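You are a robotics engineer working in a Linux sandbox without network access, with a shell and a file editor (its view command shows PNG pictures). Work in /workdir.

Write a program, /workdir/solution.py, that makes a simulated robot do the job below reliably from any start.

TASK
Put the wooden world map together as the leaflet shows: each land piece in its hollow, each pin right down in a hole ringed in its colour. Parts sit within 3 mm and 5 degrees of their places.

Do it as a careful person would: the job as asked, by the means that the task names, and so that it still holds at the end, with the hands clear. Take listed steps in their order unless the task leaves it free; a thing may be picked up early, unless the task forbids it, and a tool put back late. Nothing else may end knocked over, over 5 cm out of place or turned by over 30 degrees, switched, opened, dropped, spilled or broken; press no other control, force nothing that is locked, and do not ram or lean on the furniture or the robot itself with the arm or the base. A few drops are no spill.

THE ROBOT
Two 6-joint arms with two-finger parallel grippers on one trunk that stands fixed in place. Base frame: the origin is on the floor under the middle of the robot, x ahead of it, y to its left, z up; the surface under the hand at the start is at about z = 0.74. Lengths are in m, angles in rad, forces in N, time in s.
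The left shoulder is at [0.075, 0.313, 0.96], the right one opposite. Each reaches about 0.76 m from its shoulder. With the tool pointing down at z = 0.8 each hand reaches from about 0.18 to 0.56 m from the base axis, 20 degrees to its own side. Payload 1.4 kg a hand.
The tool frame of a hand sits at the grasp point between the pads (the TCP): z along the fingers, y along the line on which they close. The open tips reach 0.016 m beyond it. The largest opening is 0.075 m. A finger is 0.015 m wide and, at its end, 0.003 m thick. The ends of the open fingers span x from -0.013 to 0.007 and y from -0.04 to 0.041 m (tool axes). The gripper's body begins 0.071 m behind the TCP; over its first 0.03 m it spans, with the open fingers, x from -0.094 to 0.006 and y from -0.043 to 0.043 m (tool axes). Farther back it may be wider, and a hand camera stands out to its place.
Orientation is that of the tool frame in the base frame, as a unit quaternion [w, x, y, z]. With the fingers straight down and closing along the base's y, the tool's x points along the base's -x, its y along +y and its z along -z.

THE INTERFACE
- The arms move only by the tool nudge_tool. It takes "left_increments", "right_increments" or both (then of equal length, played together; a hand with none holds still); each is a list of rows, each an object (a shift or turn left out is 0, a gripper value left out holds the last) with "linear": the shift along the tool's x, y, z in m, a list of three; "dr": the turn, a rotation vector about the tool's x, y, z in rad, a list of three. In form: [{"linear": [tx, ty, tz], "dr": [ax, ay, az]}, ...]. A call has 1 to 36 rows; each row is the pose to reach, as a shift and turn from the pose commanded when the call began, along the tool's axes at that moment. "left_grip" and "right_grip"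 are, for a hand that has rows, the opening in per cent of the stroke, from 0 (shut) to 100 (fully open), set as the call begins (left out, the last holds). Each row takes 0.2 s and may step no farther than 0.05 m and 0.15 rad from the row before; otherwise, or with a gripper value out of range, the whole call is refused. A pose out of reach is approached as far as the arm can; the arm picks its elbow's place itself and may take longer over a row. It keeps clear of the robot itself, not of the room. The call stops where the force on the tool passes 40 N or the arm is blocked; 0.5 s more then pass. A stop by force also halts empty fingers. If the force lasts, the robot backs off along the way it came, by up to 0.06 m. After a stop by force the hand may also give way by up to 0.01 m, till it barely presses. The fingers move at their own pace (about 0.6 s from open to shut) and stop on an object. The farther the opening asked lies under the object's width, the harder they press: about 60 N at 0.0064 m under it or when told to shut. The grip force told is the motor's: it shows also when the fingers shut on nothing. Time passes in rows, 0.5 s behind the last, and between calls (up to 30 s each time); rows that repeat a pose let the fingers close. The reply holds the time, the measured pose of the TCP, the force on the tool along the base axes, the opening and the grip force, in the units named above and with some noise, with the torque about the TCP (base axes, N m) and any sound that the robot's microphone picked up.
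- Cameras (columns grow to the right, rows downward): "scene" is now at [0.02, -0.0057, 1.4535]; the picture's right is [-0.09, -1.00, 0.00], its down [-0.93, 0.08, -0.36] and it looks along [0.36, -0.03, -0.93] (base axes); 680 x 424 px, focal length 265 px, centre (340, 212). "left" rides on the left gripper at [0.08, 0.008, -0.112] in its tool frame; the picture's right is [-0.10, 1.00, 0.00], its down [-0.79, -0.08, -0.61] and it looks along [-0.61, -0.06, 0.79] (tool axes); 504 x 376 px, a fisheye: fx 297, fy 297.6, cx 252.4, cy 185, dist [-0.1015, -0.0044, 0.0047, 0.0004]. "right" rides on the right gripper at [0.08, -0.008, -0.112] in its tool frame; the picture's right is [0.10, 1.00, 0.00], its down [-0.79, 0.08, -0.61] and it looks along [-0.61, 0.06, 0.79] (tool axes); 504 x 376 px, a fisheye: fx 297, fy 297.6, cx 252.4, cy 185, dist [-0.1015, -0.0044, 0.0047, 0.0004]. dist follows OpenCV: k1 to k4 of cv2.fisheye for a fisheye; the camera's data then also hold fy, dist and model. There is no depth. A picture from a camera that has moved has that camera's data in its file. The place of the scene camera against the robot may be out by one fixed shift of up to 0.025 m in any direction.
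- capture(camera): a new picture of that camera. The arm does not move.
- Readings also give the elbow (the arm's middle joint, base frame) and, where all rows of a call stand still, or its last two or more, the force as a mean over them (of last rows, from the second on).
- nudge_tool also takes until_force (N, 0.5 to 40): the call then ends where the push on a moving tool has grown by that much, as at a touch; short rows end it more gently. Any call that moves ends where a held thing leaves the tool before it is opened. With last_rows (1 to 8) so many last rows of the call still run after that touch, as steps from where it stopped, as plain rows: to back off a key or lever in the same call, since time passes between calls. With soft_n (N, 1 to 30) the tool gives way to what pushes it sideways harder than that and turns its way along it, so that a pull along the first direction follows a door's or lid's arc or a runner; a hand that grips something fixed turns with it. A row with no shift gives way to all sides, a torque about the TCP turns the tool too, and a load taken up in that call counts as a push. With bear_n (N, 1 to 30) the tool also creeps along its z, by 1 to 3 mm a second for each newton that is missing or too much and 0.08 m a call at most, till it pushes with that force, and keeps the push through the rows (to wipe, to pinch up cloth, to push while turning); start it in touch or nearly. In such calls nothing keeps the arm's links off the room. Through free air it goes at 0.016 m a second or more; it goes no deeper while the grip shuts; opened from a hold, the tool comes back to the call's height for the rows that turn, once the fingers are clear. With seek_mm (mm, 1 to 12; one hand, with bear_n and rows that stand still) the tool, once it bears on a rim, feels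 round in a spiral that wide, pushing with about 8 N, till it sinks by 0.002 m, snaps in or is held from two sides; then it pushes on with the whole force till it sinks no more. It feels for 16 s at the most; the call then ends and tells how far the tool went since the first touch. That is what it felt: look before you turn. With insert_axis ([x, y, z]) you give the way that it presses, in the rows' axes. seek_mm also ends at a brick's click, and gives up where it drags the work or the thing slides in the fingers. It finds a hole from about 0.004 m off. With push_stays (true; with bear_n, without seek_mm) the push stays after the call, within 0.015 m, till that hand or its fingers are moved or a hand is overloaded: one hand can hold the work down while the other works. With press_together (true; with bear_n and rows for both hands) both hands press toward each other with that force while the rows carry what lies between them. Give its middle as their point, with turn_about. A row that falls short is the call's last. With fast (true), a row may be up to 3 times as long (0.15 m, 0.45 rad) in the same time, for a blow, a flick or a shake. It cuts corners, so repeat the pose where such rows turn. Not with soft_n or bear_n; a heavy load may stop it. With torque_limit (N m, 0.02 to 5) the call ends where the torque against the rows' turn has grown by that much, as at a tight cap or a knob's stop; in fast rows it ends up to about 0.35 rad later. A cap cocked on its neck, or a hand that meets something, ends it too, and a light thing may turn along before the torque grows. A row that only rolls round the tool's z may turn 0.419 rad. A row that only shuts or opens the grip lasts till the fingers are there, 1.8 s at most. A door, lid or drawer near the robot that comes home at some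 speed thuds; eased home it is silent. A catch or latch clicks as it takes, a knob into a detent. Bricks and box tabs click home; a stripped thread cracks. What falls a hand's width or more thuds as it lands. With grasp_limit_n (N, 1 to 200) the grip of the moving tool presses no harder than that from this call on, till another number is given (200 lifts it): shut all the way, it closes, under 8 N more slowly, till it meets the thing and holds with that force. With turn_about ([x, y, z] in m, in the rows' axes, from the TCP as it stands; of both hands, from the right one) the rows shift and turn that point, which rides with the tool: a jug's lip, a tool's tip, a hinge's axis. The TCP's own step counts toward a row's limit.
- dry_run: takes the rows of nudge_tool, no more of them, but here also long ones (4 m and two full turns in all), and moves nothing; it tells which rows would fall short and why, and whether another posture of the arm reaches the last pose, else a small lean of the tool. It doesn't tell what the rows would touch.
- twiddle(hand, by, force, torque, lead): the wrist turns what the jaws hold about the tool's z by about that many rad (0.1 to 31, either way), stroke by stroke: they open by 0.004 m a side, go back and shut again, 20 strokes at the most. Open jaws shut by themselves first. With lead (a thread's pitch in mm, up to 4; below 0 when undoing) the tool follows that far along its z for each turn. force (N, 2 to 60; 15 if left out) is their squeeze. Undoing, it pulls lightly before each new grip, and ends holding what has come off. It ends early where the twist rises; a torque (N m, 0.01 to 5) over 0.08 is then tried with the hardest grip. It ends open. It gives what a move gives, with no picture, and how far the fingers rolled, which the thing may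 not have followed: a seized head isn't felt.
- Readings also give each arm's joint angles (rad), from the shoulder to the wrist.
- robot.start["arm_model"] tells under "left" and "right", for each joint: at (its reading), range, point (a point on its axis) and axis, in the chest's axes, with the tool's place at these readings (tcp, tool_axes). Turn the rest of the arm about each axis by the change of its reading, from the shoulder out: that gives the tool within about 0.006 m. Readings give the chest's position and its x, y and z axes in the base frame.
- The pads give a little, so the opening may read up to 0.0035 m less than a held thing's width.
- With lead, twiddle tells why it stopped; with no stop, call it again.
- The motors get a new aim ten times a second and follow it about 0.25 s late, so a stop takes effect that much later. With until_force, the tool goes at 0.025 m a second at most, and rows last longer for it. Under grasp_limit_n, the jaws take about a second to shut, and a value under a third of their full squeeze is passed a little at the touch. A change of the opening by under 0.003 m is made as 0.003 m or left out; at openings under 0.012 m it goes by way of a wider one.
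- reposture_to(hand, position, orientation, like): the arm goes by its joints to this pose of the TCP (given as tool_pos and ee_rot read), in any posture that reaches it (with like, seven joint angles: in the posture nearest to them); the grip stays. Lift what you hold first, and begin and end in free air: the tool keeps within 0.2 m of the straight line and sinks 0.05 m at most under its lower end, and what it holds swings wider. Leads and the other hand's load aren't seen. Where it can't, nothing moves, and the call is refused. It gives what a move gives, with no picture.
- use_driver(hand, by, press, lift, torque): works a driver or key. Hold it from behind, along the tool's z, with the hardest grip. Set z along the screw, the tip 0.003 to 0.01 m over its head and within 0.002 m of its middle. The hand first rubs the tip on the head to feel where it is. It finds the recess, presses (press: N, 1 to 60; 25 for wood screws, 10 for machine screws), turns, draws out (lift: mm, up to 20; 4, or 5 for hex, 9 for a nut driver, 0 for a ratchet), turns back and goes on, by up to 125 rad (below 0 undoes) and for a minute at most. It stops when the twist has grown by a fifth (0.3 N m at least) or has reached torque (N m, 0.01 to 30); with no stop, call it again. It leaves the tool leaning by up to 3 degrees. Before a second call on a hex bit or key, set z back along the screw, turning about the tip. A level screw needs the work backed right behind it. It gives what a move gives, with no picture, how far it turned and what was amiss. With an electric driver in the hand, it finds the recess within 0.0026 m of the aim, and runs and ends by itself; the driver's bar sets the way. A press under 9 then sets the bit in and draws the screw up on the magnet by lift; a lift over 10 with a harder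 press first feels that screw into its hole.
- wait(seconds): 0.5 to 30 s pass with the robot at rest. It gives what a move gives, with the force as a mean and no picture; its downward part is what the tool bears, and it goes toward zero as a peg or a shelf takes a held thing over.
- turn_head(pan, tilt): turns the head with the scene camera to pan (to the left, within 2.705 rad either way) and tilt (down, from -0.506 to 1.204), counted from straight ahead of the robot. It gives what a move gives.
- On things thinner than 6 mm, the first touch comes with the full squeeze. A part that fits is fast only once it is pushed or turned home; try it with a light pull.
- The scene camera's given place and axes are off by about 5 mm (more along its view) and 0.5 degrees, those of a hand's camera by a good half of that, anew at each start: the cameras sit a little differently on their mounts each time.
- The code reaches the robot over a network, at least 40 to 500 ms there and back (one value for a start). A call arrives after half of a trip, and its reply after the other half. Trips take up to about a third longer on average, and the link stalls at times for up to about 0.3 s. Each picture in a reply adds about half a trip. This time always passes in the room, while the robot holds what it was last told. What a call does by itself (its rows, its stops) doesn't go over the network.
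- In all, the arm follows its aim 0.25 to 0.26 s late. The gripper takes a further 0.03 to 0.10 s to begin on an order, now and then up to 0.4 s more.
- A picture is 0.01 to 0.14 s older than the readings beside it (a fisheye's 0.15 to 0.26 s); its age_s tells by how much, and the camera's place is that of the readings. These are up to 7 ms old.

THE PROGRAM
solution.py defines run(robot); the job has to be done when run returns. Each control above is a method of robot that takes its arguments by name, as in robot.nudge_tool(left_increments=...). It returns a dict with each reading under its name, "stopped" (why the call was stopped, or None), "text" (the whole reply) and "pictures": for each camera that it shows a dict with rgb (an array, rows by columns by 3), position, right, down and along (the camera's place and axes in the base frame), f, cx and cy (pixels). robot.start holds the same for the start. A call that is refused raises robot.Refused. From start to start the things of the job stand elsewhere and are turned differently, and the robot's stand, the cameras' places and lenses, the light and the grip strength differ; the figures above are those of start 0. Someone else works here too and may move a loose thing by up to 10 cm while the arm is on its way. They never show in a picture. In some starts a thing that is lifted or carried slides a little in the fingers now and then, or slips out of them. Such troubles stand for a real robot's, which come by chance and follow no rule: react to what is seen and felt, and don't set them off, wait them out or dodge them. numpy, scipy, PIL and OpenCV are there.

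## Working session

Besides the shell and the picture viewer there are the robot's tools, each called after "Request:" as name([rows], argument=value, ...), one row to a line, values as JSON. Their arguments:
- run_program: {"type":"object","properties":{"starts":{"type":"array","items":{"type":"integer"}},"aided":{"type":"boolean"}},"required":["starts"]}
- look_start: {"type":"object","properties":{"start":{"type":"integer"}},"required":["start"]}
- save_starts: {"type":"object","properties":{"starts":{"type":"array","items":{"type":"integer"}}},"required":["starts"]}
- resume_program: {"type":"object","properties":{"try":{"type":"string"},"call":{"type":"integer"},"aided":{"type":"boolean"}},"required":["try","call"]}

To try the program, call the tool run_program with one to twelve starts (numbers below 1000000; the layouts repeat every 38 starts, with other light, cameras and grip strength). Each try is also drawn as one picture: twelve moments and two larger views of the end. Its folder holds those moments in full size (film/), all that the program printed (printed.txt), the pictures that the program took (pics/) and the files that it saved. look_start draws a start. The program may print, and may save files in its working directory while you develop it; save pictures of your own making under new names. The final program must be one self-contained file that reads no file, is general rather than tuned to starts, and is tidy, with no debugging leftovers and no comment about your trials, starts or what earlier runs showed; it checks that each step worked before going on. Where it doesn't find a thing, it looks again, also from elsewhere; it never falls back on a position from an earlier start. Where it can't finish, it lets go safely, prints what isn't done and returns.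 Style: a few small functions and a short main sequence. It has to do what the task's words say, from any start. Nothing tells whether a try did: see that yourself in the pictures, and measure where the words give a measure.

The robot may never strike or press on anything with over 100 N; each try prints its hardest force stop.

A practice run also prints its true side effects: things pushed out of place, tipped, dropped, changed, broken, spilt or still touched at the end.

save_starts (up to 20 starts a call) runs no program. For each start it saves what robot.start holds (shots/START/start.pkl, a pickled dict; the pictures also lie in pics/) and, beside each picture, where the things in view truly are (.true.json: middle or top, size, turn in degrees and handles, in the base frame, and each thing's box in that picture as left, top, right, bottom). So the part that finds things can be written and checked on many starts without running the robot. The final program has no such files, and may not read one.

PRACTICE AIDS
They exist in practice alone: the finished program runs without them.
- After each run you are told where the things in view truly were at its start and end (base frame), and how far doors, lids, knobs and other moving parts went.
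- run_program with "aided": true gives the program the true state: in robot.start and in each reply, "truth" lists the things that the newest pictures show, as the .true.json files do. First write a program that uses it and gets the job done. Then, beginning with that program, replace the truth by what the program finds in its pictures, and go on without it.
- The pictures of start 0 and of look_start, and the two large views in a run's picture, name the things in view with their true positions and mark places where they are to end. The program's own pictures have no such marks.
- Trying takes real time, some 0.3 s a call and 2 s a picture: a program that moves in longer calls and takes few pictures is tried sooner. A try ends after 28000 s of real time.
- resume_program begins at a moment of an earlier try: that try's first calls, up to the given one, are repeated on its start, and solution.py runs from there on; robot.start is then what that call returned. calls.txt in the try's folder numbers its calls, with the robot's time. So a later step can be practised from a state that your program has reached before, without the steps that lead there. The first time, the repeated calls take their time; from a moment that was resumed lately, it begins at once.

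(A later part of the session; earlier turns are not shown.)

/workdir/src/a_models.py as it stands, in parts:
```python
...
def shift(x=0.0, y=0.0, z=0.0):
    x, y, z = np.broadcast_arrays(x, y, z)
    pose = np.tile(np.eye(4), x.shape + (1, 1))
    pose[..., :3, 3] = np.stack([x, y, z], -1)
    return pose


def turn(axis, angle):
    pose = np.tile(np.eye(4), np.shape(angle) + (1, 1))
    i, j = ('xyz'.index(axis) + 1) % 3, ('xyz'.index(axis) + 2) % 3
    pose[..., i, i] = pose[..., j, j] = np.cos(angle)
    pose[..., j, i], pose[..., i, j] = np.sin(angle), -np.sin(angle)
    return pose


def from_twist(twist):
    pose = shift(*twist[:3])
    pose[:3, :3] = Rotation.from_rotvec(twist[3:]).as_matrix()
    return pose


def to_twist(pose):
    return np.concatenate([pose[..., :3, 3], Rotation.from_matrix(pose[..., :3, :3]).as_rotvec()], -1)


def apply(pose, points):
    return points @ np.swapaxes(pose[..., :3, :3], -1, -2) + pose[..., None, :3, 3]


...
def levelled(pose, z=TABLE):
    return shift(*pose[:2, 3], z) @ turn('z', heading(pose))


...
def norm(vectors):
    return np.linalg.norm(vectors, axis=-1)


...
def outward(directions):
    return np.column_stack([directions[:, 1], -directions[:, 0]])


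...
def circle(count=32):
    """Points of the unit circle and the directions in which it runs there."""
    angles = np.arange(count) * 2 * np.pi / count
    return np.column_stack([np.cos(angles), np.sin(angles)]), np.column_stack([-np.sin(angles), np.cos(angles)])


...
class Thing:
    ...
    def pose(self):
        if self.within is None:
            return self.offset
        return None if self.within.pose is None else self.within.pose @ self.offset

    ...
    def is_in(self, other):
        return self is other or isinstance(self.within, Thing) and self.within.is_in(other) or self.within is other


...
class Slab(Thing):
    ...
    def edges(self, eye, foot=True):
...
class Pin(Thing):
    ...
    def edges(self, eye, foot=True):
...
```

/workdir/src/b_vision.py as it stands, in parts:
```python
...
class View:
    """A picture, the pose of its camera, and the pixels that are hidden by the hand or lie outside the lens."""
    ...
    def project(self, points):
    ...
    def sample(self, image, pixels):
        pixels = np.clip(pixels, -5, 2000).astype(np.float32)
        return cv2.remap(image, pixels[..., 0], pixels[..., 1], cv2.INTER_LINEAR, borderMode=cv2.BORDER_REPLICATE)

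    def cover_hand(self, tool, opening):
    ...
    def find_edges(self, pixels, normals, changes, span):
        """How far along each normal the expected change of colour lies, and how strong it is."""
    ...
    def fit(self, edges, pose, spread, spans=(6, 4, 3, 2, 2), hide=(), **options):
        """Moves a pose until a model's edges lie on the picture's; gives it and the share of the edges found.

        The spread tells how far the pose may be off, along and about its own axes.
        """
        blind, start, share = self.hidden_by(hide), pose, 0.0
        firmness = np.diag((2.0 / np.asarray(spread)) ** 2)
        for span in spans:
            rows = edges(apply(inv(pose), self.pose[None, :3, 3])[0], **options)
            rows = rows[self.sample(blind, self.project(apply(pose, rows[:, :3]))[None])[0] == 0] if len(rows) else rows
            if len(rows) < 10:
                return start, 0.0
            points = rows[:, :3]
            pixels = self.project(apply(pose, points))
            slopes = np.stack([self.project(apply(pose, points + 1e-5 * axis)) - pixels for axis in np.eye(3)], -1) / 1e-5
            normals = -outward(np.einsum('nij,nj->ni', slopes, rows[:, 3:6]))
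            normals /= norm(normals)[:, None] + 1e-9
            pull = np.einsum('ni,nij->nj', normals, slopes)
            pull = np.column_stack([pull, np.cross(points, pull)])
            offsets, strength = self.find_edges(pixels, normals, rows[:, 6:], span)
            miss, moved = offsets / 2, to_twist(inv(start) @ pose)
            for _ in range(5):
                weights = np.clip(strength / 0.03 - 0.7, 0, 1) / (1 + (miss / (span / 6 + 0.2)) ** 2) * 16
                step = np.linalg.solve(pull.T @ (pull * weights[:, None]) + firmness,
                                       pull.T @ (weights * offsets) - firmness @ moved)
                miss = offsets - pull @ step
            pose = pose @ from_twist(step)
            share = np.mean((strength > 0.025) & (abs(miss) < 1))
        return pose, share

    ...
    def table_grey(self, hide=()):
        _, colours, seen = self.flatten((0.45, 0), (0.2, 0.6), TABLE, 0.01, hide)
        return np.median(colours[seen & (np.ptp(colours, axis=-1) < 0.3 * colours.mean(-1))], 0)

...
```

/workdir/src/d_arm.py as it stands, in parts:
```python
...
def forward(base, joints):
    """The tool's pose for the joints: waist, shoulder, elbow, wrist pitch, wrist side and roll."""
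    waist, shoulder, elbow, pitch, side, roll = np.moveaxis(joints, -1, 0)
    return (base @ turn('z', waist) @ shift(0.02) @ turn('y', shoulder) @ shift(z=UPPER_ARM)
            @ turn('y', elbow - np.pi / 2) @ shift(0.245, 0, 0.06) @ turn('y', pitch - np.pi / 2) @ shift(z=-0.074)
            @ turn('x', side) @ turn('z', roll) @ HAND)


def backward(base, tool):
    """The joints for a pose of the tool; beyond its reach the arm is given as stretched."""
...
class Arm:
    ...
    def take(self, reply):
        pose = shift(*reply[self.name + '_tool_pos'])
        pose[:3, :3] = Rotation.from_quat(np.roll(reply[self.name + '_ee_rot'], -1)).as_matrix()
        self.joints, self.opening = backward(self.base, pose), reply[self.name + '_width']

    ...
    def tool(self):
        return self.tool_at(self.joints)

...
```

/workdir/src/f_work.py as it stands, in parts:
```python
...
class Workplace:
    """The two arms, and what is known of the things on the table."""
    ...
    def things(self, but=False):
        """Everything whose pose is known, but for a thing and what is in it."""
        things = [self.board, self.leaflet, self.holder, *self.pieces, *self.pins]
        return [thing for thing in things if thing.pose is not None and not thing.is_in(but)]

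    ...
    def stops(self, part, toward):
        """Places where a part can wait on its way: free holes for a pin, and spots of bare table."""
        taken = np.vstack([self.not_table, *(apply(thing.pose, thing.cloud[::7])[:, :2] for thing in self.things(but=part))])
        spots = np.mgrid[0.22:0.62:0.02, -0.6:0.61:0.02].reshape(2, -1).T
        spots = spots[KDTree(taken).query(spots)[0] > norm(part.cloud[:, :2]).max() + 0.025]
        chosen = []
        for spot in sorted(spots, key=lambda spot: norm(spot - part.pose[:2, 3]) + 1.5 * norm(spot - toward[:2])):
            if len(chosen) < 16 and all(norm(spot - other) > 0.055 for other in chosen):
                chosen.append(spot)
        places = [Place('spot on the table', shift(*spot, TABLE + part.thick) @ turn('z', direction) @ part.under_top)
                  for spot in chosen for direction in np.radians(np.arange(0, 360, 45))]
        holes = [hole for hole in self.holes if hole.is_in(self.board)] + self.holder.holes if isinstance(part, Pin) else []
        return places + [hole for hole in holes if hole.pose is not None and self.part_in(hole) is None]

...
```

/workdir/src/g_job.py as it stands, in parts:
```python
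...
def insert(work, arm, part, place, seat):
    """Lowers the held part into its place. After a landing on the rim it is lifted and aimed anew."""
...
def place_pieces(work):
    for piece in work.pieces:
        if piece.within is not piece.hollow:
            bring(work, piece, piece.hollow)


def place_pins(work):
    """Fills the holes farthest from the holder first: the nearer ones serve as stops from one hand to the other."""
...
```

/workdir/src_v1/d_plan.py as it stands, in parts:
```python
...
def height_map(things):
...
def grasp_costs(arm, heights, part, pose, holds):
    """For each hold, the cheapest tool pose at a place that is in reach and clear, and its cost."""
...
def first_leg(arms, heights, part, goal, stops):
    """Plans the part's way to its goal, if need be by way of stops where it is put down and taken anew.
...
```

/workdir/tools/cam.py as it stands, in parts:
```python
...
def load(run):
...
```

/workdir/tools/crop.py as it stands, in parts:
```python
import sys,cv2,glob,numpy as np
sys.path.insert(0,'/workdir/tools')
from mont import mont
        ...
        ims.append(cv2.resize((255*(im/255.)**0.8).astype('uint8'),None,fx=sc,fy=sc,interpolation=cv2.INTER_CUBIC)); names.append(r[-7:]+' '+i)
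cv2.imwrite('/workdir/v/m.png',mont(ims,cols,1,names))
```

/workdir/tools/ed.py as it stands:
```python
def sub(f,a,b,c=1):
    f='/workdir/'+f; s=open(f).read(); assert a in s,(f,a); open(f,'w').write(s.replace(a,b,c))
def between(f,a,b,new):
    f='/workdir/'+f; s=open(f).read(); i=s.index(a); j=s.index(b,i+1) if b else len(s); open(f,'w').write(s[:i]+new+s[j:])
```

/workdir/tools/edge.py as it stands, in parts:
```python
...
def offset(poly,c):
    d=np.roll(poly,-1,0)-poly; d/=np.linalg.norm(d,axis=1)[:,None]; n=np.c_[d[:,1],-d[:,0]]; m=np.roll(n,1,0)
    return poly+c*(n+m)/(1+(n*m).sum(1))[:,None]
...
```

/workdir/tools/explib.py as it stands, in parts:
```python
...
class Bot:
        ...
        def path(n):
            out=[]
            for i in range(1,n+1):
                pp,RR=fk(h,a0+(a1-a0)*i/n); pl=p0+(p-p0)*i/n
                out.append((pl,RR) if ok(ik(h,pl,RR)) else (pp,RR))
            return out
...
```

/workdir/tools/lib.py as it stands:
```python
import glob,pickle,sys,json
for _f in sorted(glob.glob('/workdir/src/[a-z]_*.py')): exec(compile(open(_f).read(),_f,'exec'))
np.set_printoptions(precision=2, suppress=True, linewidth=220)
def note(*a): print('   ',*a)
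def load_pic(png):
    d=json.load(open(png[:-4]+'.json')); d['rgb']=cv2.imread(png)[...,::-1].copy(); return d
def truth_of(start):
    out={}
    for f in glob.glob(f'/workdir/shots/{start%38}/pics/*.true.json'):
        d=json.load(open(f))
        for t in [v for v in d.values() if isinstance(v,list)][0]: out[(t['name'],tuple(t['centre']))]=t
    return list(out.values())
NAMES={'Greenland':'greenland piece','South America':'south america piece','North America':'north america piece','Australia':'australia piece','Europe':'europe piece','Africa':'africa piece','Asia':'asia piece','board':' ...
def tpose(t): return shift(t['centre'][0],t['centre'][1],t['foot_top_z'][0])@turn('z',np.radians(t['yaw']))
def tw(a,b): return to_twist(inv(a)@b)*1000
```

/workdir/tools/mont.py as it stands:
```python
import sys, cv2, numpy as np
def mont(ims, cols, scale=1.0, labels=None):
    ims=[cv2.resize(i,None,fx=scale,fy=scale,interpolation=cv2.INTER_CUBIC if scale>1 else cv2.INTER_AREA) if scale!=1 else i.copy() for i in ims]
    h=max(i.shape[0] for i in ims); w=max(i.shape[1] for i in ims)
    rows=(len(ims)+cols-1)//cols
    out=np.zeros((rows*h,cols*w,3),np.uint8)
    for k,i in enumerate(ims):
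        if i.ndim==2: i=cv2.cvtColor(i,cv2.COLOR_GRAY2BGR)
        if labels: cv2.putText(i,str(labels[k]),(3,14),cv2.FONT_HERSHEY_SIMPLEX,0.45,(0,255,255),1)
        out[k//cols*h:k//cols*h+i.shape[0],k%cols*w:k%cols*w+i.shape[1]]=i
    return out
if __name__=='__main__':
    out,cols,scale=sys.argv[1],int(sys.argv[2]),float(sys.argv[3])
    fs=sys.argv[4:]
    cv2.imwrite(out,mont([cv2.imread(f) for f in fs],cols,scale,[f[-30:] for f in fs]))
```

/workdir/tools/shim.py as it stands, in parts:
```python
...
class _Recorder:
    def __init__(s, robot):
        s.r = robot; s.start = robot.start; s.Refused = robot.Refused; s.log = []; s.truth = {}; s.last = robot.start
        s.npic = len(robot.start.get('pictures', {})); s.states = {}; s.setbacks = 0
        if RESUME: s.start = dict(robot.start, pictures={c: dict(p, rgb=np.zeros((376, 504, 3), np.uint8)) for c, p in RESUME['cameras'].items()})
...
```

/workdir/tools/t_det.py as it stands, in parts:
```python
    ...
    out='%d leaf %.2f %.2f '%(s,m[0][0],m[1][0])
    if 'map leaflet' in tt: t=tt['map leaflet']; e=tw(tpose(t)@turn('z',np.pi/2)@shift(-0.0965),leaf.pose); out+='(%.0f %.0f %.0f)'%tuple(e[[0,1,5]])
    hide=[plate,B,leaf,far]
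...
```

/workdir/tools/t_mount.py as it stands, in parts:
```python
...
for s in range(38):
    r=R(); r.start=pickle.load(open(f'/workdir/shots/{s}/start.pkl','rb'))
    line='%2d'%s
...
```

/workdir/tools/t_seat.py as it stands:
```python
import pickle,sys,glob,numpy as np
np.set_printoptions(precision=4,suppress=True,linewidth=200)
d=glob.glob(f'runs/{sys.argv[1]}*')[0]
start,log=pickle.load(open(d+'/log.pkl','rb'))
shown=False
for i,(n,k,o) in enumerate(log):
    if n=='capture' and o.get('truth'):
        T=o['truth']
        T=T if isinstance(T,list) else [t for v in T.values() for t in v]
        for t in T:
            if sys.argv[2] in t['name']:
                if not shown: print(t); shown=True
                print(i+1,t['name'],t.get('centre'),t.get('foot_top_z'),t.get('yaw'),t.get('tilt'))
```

```bash
cd /workdir && cut -c1-200 runs/016_start1/printed.txt | head -40; python tools/t_seat.py 015_start1 "holder" 2>/dev/null | head -1
```

```text
   [2 p1 t223] -5 moved [ 5.87 -3.78 -0.6 ] [-2.   1.8  6.3] T[0.433, 0.021] [0.763, 0.793] t1 T[0.436, 0.019] [0.754, 0.786] t0 w 10.6
   [4 p2 t224] -10 moved [ 6.16 -3.28 -3.31] [-2.1  1.6  7.2] T[0.433, 0.021] [0.76, 0.791] t1 T[0.436, 0.019] [0.754, 0.786] t0 w 10.6
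   [6 p3 t226] -15 moved [ 5.96 -3.48 -6.01] [-1.7  2.2  8.4] T[0.433, 0.021] [0.758, 0.788] t1 T[0.436, 0.019] [0.754, 0.786] t0 w 10.6
   [8 p4 t227] -20 moved [ 5.97 -3.98 -8.32] [-3.3  2.  11.2] T[0.433, 0.021] [0.756, 0.786] t1 T[0.436, 0.019] [0.754, 0.786] t0 w 10.6
   [10 p5 t228] -27 moved [ 5.97 -4.29 -9.04] [-4.   2.9 14.2] T[0.433, 0.021] [0.756, 0.786] t1 T[0.436, 0.019] [0.754, 0.786] t0 w 10.6
   [12 p6 t230] -35 moved [ 6.86 -4.79 -9.77] [-5.6  4.4 17.1] T[0.434, 0.02] [0.756, 0.786] t0 T[0.437, 0.018] [0.754, 0.786] t0 w 10.6
   [14 p7 t231] -45 moved [  6.86  -4.99 -10.58] [-9.1  6.3 22.7] T[0.434, 0.02] [0.756, 0.786] t0 T[0.437, 0.018] [0.754, 0.786] t0 w 10.6
   [16 p8 t232] -55 moved [  7.25  -4.59 -11.58] [-12.9   7.9  29.2] T[0.434, 0.02] [0.756, 0.786] t0 T[0.437, 0.018] [0.754, 0.786] t0 w 10.6
   [18 p9 t235] -20 moved [ 7.06 -4.99 -8.48] [-2.2  1.9  9.9] T[0.434, 0.02] [0.756, 0.786] t0 T[0.437, 0.018] [0.754, 0.786] t0 w 10.6
   [20 p10 t237] 0 moved [ 7.15 -4.7  -7.17] [ 0.  -1.2  0.9] T[0.434, 0.02] [0.756, 0.786] t0 T[0.437, 0.018] [0.754, 0.786] t0 w 10.6
   [22 p11 t239] 8 moved [ 5.57 -4.48 -3.91] [-0.6  1.3 -1.6] T[0.433, 0.021] [0.759, 0.789] t1 T[0.436, 0.019] [0.757, 0.789] t0 w 10.6
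   [24 p12 t240] 12 moved [ 1.61 -0.94 -0.9 ] [ 1.4 -0.6  0.2] T[0.428, 0.025] [0.761, 0.792] t2 T[0.431, 0.023] [0.758, 0.793] t1 w 10.6
   [26 p13 t241] 16 moved [-0.77  1.48  0.43] [ 0.5 -0.2 -0.6] T[0.425, 0.027] [0.762, 0.793] t3 T[0.428, 0.025] [0.758, 0.795] t2 w 10.6
   [28 p14 t242] 22 moved [-2.64  2.7   4.94] [ 0.4  0.1 -0.9] T[0.423, 0.028] [0.767, 0.797] t3 T[0.426, 0.026] [0.762, 0.8] t2 w 10.6
   [30 p15 t244] 30 moved [-2.44  2.8  12.94] [-0.3 -0.3 -0.8] T[0.423, 0.028] [0.774, 0.805] t3 T[0.426, 0.026] [0.77, 0.808] t2 w 10.6
   [32 p16 t245] 40 moved [-2.53  2.59 23.56] [ 0.1  0.5 -0.8] T[0.423, 0.028] [0.785, 0.816] t3 T[0.426, 0.026] [0.78, 0.818] t2 w 10.6
time_s: 245.1
left_tool_pos: [0.4144, 0.0266, 0.8204]
left_ee_rot: [0.203, 0.29, 0.928, -0.111]
left_ft_force: [0.1, 0.5, -0.8]
left_moment: [-0.04, 0.01, 0.03]
left_width: 0.0106
left_grasp_force: 59.0
left_joint angles: [0.623, 0.571, 0.0, 1.77, 0.34, 1.489, 0.037]
left_elbow: [0.192, 0.205, 1.1821]
right_tool_pos: [0.034, -0.5098, 0.9933]
right_ee_rot: [0.033, 0.749, 0.661, -0.033]
right_ft_force: [-0.4, 0.1, 0.5]
right_moment: [-0.01, -0.04, 0.0]
right_width: 0.075
right_grasp_force: 0.1
right_joint angles: [-1.698, -0.148, 0.0, 1.897, 1.299, 1.566, -0.002]
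right_elbow: [0.062, -0.2811, 1.2209]
left joints allow a turn about the tool's z of: [2.094, -2.094]
chest position: [-0.0, 0.0001, 0.96]
chest axes: [[1.0, 0.0, 0.0], [0.0, 1.0, 0.0], [0.0, 0.0, 1.0]]
head pan, tilt: [0.0, 1.101]
                                                                                                                                                                                                        
real 76 s, cpu 1 s, setbacks 0 undone ['Greenland', 'South America', 'Australia', 'Europe', 'Africa', 'Asia', 'the green pin of South America', 'the red pin of North America', 'the blue pin of North A
{'name': 'pin holder', 'centre': [0.597, 0.195, 0.749], 'size': [0.144, 0.068, 0.018], 'yaw': -62.0, 'tilt': 0, 'foot_top_z': [0.74, 0.758]}
```

```bash
cd /workdir && python - <<'E'
import sys; sys.path.insert(0,'tools')
from lib import *
start,log=pickle.load(open('runs/016_start1/log.pkl','rb'))
st=pickle.load(open('runs/015_start1/states.pkl','rb'))[111]
class R: pass
r=R(); r.start=pickle.load(open('shots/1/start.pkl','rb'))
a=Arm(r,'left',1); cmd=forward(a.base,st['arms'][0]['aim'])
for n,k,o in log[:20]:
    if n!='nudge_tool': continue
    row=k['left_increments'][-1]; cmd=cmd@from_twist(np.array(row['linear']+row['dr'])); a.take(o)
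    T=forward(a.base,a.joints); T2=forward(a.base,a.joints+1e-5*np.eye(6))
    J=(T2[:,:3,3]-T[:3,3])/1e-5; W=Rotation.from_matrix(T2[:,:3,:3]@T[:3,:3].T).as_rotvec()/1e-5
    tau=-(J@o.get('left_mean force',o['left_ft_force'])+W@o['left_moment']); dq=backward(a.base,cmd)-a.joints
    print(tau,dq*1000,tau/dq)
E
cat > tools/t_plan.py <<'E'
import sys,time; sys.path.insert(0,'/workdir/tools')
from lib import *
import lib
class R: pass
def scene(s):
    r=R(); r.start=pickle.load(open(f'/workdir/shots/{s}/start.pkl','rb'))
    w=Workplace(r); T=truth_of(s); by={t['name']:t for t in T}
    w.board.put(tpose(by['map board'])); w.not_table=np.array([[0.17,y] for y in np.arange(-.8,.8,.01)])
    if 'map leaflet' in by:
        t=by['map leaflet']; w.leaflet.put(shift(*t['centre'][:2],TABLE)@turn('z',np.radians(t['yaw']+90))@shift(-t['size'][1]/2))
    for p in w.pieces:
        if NAMES[p.name] in by: p.put(tpose(by[NAMES[p.name]]))
    pins=[t for t in T if 'map pin' in t['name']]; up=[t for t in pins if t['tilt']<10]
    if 'pin holder' in by: w.holder.put(tpose(by['pin holder']))
    elif up:
        P=apply(inv(tpose(up[0])),np.array([t['centre'] for t in up]))
        w.holder.put(levelled(tpose(up[0])@shift(*(P.min(0)+[.054,.018,0])[:2])))
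    for t in pins:
        free=[p for p in w.pins if p.pose is None and t['name'].startswith(p.colour)]
        if not free: continue
        if t['tilt']<10:
            h=min(w.holder.holes,key=lambda h:norm(h.pose[:3,3]-t['centre'])); free[0].put(h.pose,h)
        else: free[0].put(shift(*t['centre'][:2],TABLE+HEAD_RADIUS)@turn('z',np.radians(t['yaw']))@turn('y',np.pi/2)@shift(z=-.003))
    return w
if __name__=='__main__':
    notes=[]
    lib.note=lambda *a: notes.append(a)
    def bring(w,part,goal):
        if part.pose is None: out.append(part.name[:3]+'?'); part.put(goal.pose,goal); return
        txt=''
        for _ in range(5):
            try: arm,tool,width,place=first_leg(w.arms,height_map(w.things(but=part)),part,goal,lambda:w.stops(part,goal.pose[:3,3]))
            except Setback: txt+='NOWAY'; part.put(goal.pose,goal); break
            part.put(part.pose); hold=inv(part.pose)@tool
            tools,c=grasp_costs(arm,height_map(w.things(but=part)),part,place.pose,(hold[None],np.array([width])))
            l1,l2=np.degrees(np.arccos(-tool[2,2])),np.degrees(np.arccos(-tools[0][2,2]))
            txt+='%s%d>%d%s '%(arm.name[0].upper(),l1,l2,'' if place is goal else place.name[0])
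            part.put(tools[0]@inv(hold),place if place.depth else None)
            if place is goal: break
        if len(txt)>8 or max(l1 if 'NO' not in txt else 99,l2 if 'NO' not in txt else 99)>40: out.append(part.name[:3]+('/'+goal.within.name[:3] if isinstance(part,Pin) else '')+':'+txt.strip())
    lib.bring=bring
    for s in map(int,sys.argv[1:]):
        out=[]; w=scene(s); t=time.time(); lib.place_pieces(w); lib.place_pins(w)
        print(s,'%.0fs'%(time.time()-t),' | '.join(out),flush=True)
E
python - <<'E'
import sys; sys.path.insert(0,'tools')
from ed import *
sub('src/f_work.py',"holes = [hole for hole in self.holes if hole.is_in(self.board)] + self.holder.holes if isinstance(part, Pin) else []","holes = self.holder.holes if isinstance(part, Pin) else []")
E
(OMP_NUM_THREADS=1 python tools/t_plan.py $(seq 0 18) > v/p1.txt 2>&1 & OMP_NUM_THREADS=1 python tools/t_plan.py $(seq 19 37) > v/p2.txt 2>&1; wait); cat v/p1.txt v/p2.txt
```

```text
[-0.11  2.33  0.79 -0.12  0.03 -0.02] [ -0.74  27.76  13.22 -12.16  -1.1   -1.75] [154.12  84.04  59.44   9.65 -24.2   11.07]
[-0.04  2.72  1.04 -0.04  0.03 -0.04] [ -2.14  33.68  14.11 -19.    -0.42  -0.53] [ 20.98  80.86  73.61   2.14 -67.58  78.53]
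[-0.32  3.17  1.28 -0.02 -0.02  0.  ] [ -1.46  39.77  14.69 -25.53  -0.75  -1.12] [221.01  79.61  87.17   0.94  22.63  -4.26]
[ 0.17  4.08  1.49 -0.18  0.13 -0.06] [ -0.22  46.89  14.75 -30.71  -2.    -2.12] [-756.94   86.94  101.08    6.    -67.52   26.47]
[ 0.09  5.24  1.95 -0.16  0.14 -0.  ] [ -0.4   62.34  18.23 -49.09   0.37  -0.6 ] [-219.65   84.08  106.73    3.31  389.12    2.35]
[-0.1   6.1   1.87 -0.47  0.1  -0.08] [ -0.2   80.41  20.65 -65.08  -1.26  -1.91] [496.32  75.81  90.81   7.28 -76.45  40.63]
[ 0.24  8.    2.05 -0.81  0.2  -0.01] [  0.19 104.51  23.31 -91.63  -1.45  -2.25] [1284.8    76.58   88.05    8.79 -138.43    4.05]
[ 0.7  10.23  2.39 -1.14  0.46 -0.09] [  -1.15  128.98   24.21 -116.92   -0.8    -1.08] [-608.62   79.31   98.51    9.74 -580.92   82.89]
[-0.08  3.8   1.61  0.06  0.04 -0.01] [ -0.08  44.51  16.7  -25.72  -0.86  -0.16] [1057.98   85.28   96.61   -2.2   -52.02   55.96]
[ 0.44  0.56  0.57  0.28  0.14 -0.02] [-0.8   0.26  2.92 31.91 -0.5   0.48] [-543.75 2151.8   194.75    8.82 -273.    -52.16]
0 1s Aus:R34>34s R0>0 | yel? | yel? | red? | red?
1 0s gre/Asi:L50>50
2 0s 
3 0s blu/Aus:L50>50 | gre/Asi:L50>50
4 0s 
5 2s blu/Aus:L50>50 | gre/Asi:L50>50
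6 0s 
7 1s yel/Afr:L25>25s R45>45
8 1s blu/Aus:L0>0s L40>50 | gre/Asi:L50>50
9 0s gre/Asi:L50>50 | yel/Asi:NOWAY | yel? | red? | gre? | blu? | red?
10 0s blu/Aus:L50>50 | gre/Asi:L50>50
11 0s 
12 0s 
13 1s blu/Aus:L50>50 | gre/Asi:L50>50
14 1s blu/Aus:L50>50 | gre/Asi:L50>50 | yel/Asi:R50>50
15 1s 
16 0s 
17 2s blu/Aus:L0>0s L40>50 | yel/Asi:L40>50
18 2s Sou:L0>0s R17>17 | Nor:L0>0s R0>0
19 0s 
20 2s yel/Asi:L40>50h L0>0 | yel/Afr:L0>0s L40>50
21 1s blu/Aus:L50>50 | gre/Asi:L50>50
22 0s yel/Asi:NOWAY
23 2s Aus:R49>49 | gre/Asi:L50>50
24 1s blu/Aus:L45>45 | yel?
25 2s Gre:R34>34s R0>0 | blu/Aus:L50>50 | gre/Asi:L50>50 | yel?
26 2s Sou:NOWAY | blu/Aus:L0>0s L40>50 | gre/Asi:L50>50
/workdir/src/e_plan.py:155: RuntimeWarning: invalid value encountered in arccos
  note('plan', part.name, arms[k // len(holds[0])].name, 'to', places[stop].name, places[stop].pose[:2, 3], 'cost %.2f' % total.min(), 'hold', k % len(holds[0]), 'lean %.2f' % np.arccos(-tools[k][2, 2]))
/workdir/tools/t_plan.py:36: RuntimeWarning: invalid value encountered in arccos
  l1,l2=np.degrees(np.arccos(-tool[2,2])),np.degrees(np.arccos(-tools[0][2,2]))
Traceback (most recent call last):
  File "/workdir/tools/t_plan.py", line 43, in <module>
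    out=[]; w=scene(s); t=time.time(); lib.place_pieces(w); lib.place_pins(w)
                                       ~~~~~~~~~~~~~~~~^^^
  File "/workdir/src/g_job.py", line 157, in place_pieces
    bring(work, piece, piece.hollow)
    ~~~~~^^^^^^^^^^^^^^^^^^^^^^^^^^^
  File "/workdir/tools/t_plan.py", line 37, in bring
    txt+='%s%d>%d%s '%(arm.name[0].upper(),l1,l2,'' if place is goal else place.name[0])
         ~~~~~~~~~~~~^~~~~~~~~~~~~~~~~~~~~~~~~~~~~~~~~~~~~~~~~~~~~~~~~~~~~~~~~~~~~~~~~~~
ValueError: cannot convert float NaN to integer
```

```bash
cd /workdir && python - <<'E'
import sys; sys.path.insert(0,'tools')
from ed import *
sub('src/b_vision.py','''        The spread tells how far the pose may be off, along and about its own axes.
''','''        The spread tells how far the pose may be off, along and about its own axes. A seventh figure is the number of
        pixels by which the whole outline may look too wide: the size of a small thing doesn't tell its distance.
''')
sub('src/b_vision.py',"pull = np.column_stack([pull, np.cross(points, pull)])","pull = np.column_stack([pull, np.cross(points, pull), np.ones(len(pull))])[:, :len(spread)]")
sub('src/b_vision.py',"miss, moved = offsets / 2, to_twist(inv(start) @ pose)","miss, moved = offsets / 2, np.append(to_twist(inv(start) @ pose), 0)[:len(spread)]")
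sub('src/b_vision.py',"pose = pose @ from_twist(step)","pose = pose @ from_twist(step[:6])")
E
cat >> tools/lib.py <<'E'
class _R: pass
def pics_of(run): return sorted(glob.glob(f'/workdir/runs/{run}/pics/*.png'),key=lambda f:(int(f.split('/')[-1].split('_')[0]),f))
def truth(p): return ''
def moments(run,calls=None):
    """yields (call, work, view, truth list, arm) for each picture of a run, with the state as it was when it was taken"""
    start,log=pickle.load(open(f'/workdir/runs/{run}/log.pkl','rb')); states=pickle.load(open(f'/workdir/runs/{run}/states.pkl','rb'))
    r=_R(); r.start=start; w=Workplace(r); caps=[i for i,e in enumerate(log) if e[0]=='capture']; fs=pics_of(run)[-len(caps):]
    things,places=[w.board,w.holder,w.leaflet,*w.pieces,*w.pins],[*(p.hollow for p in w.pieces),*w.holes,*w.holder.holes,*w.arms,None]
    for i,f in zip(caps,fs):
        if i+1 not in states or calls is not None and i+1 not in calls: continue
        st=states[i+1]; cam=log[i][1]['camera']
        for t,(o,k) in zip(things,st['things']): t.offset,t.within=o,places[k]
        for a,d in zip(w.arms,st['arms']): vars(a).update(d)
        vars(w).update(st['work']); pic=dict(log[i][2]['pictures'][cam],rgb=cv2.imread(f)[...,::-1].copy())
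        if cam=='scene':
            v=View(pic); v.pose,v.grey=w.head_error@v.pose,v.table_grey(); a=None
        else:
            a=w.arms[cam=='right']; v=View(pic,a.tool@a.mount); v.cover_hand(a.tool,a.opening); v.grey=a.grey
        yield i+1,w,v,log[i][2].get('truth') or [],a
def draw(v,things,box=None,sc=5,**k):
    im=cv2.resize((255*(v.rgb/255.)**0.8).clip(0,255).astype('uint8')[...,::-1],None,fx=sc,fy=sc,interpolation=cv2.INTER_CUBIC)
    for t,pose in things:
        P=v.project(apply(pose,t.edges(apply(inv(pose),v.pose[None,:3,3])[0],**k)[:,:3]))
        for p,b in zip(P,v.sample(v.blind,P[None])[0]): cv2.circle(im,tuple(int(c) for c in (p+.5)*sc),1,(255,0,255) if b else (0,255,0),-1)
        if isinstance(t,Pin): cv2.circle(im,tuple(int(c) for c in (v.project(apply(pose,t.marks))[0]+.5)*sc),3,(255,255,0),1)
    if box:
        c=np.int32(np.clip(P.mean(0),box,np.array(v.rgb.shape[1::-1])-box)); im=im[(c[1]-box)*sc:(c[1]+box)*sc,(c[0]-box)*sc:(c[0]+box)*sc]
    return im
E
cat > tools/t_pin1.py <<'E'
import sys; sys.path.insert(0,'/workdir/tools')
from lib import *
from mont import mont
ims=[];acc={}
for run in ['015_start%d'%i for i in (1,2,3,4)]:
    for c,w,v,T,a in moments(run):
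        if a is None or w.holder.pose is None or norm(a.tool[:2,3]-w.holder.pose[:2,3])>0.08: continue
        pins=[p for p in w.pins if p.within in w.holder.holes]
        if not pins: continue
        hp,sh=v.fit(w.holder.edges,w.holder.pose,[.006]*3+[.02,.02,.05],(10,8,6,4,3,2,2),pins); w.holder.put(hp)
        A=[];B=[]
        for p in pins:
            q,s=v.fit(p.edges,p.within.pose,[.002,.002,1e-5,1e-4,1e-4,1e-4,3],(4,3,2,2))
            rows=p.edges(apply(inv(q),v.pose[None,:3,3])[0]); P=v.project(apply(q,rows[:,:3]))
            if s<0.8 or v.sample(v.blind,P[None]).any(): continue
            A.append(p.within.offset[:2,3]); B.append((inv(hp)@q)[:2,3])
            n=-outward(v.project(apply(q,rows[:,:3]+1e-5*rows[:,3:6]))-P); n/=norm(n)[:,None]
            o,st=v.find_edges(P,n,rows[:,6:],2); o=o*norm(q[:3,3]-v.pose[:3,3])/297*1000
            acc.setdefault(p.colour,[]).append([np.median(o[m]) for m in (rows[:,2]==HEAD_LENGTH,rows[:,2]==0,rows[:,5]!=0) if m.any()]+[0]*int(not (rows[:,2]==0).any()))
        A=np.array(A);B=np.array(B)
        if len(A)>2: print(run,c,'%.2f'%sh,len(A),'scale %.4f'%(((A-A.mean(0))*(B-B.mean(0))).sum()/((A-A.mean(0))**2).sum()),'shift toward eye %.2f'%(1000*(B-A).mean(0)@(lambda e:e/norm(e))(apply(inv(hp),v.pose[None,:3,3])[0][:2]-A.mean(0))))
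        if len(ims)<4 and c%2==0: ims.append(draw(v,[(p,p.within.pose) for p in pins]+[(w.holder,hp)],130,3))
for k,x in acc.items(): print(k,len(x),np.mean(x,0),np.std(x,0))
cv2.imwrite('/workdir/v/m.png',mont(ims[:2],2,1,['']*4))
E
python tools/t_pin1.py
```

```text
015_start1 59 1.00 8 scale 1.0090 shift toward eye 0.71
015_start1 96 1.00 5 scale 1.0014 shift toward eye 0.55
015_start1 98 1.00 6 scale 0.9989 shift toward eye 0.24
015_start1 104 1.00 6 scale 1.0022 shift toward eye -0.10
015_start2 45 1.00 8 scale 0.9985 shift toward eye 0.25
015_start2 68 0.80 6 scale 0.9993 shift toward eye -0.19
015_start2 70 1.00 5 scale 0.9977 shift toward eye 0.13
015_start2 73 0.95 4 scale 0.9977 shift toward eye 0.17
015_start3 58 0.74 7 scale 0.9981 shift toward eye 0.60
015_start3 60 0.96 7 scale 0.9957 shift toward eye 0.36
015_start3 92 0.95 6 scale 0.9996 shift toward eye 0.18
015_start3 95 0.73 6 scale 0.9983 shift toward eye 0.46
015_start3 101 0.83 4 scale 0.9970 shift toward eye 0.22
015_start4 57 0.99 7 scale 1.0005 shift toward eye 0.12
015_start4 59 1.00 7 scale 0.9867 shift toward eye -0.24
015_start4 82 1.00 6 scale 0.9973 shift toward eye 0.33
015_start4 84 0.99 6 scale 0.9968 shift toward eye 0.41
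015_start4 88 0.91 4 scale 0.9959 shift toward eye 0.46
green 32 [-0.6  -0.61 -0.38] [0.11 0.11 0.1 ]
red 25 [-0.64 -0.64 -0.4 ] [0.09 0.08 0.09]
blue 29 [-0.56 -0.58 -0.27] [0.17 0.16 0.08]
yellow 22 [-0.65 -0.68 -0.35] [0.09 0.09 0.08]
```

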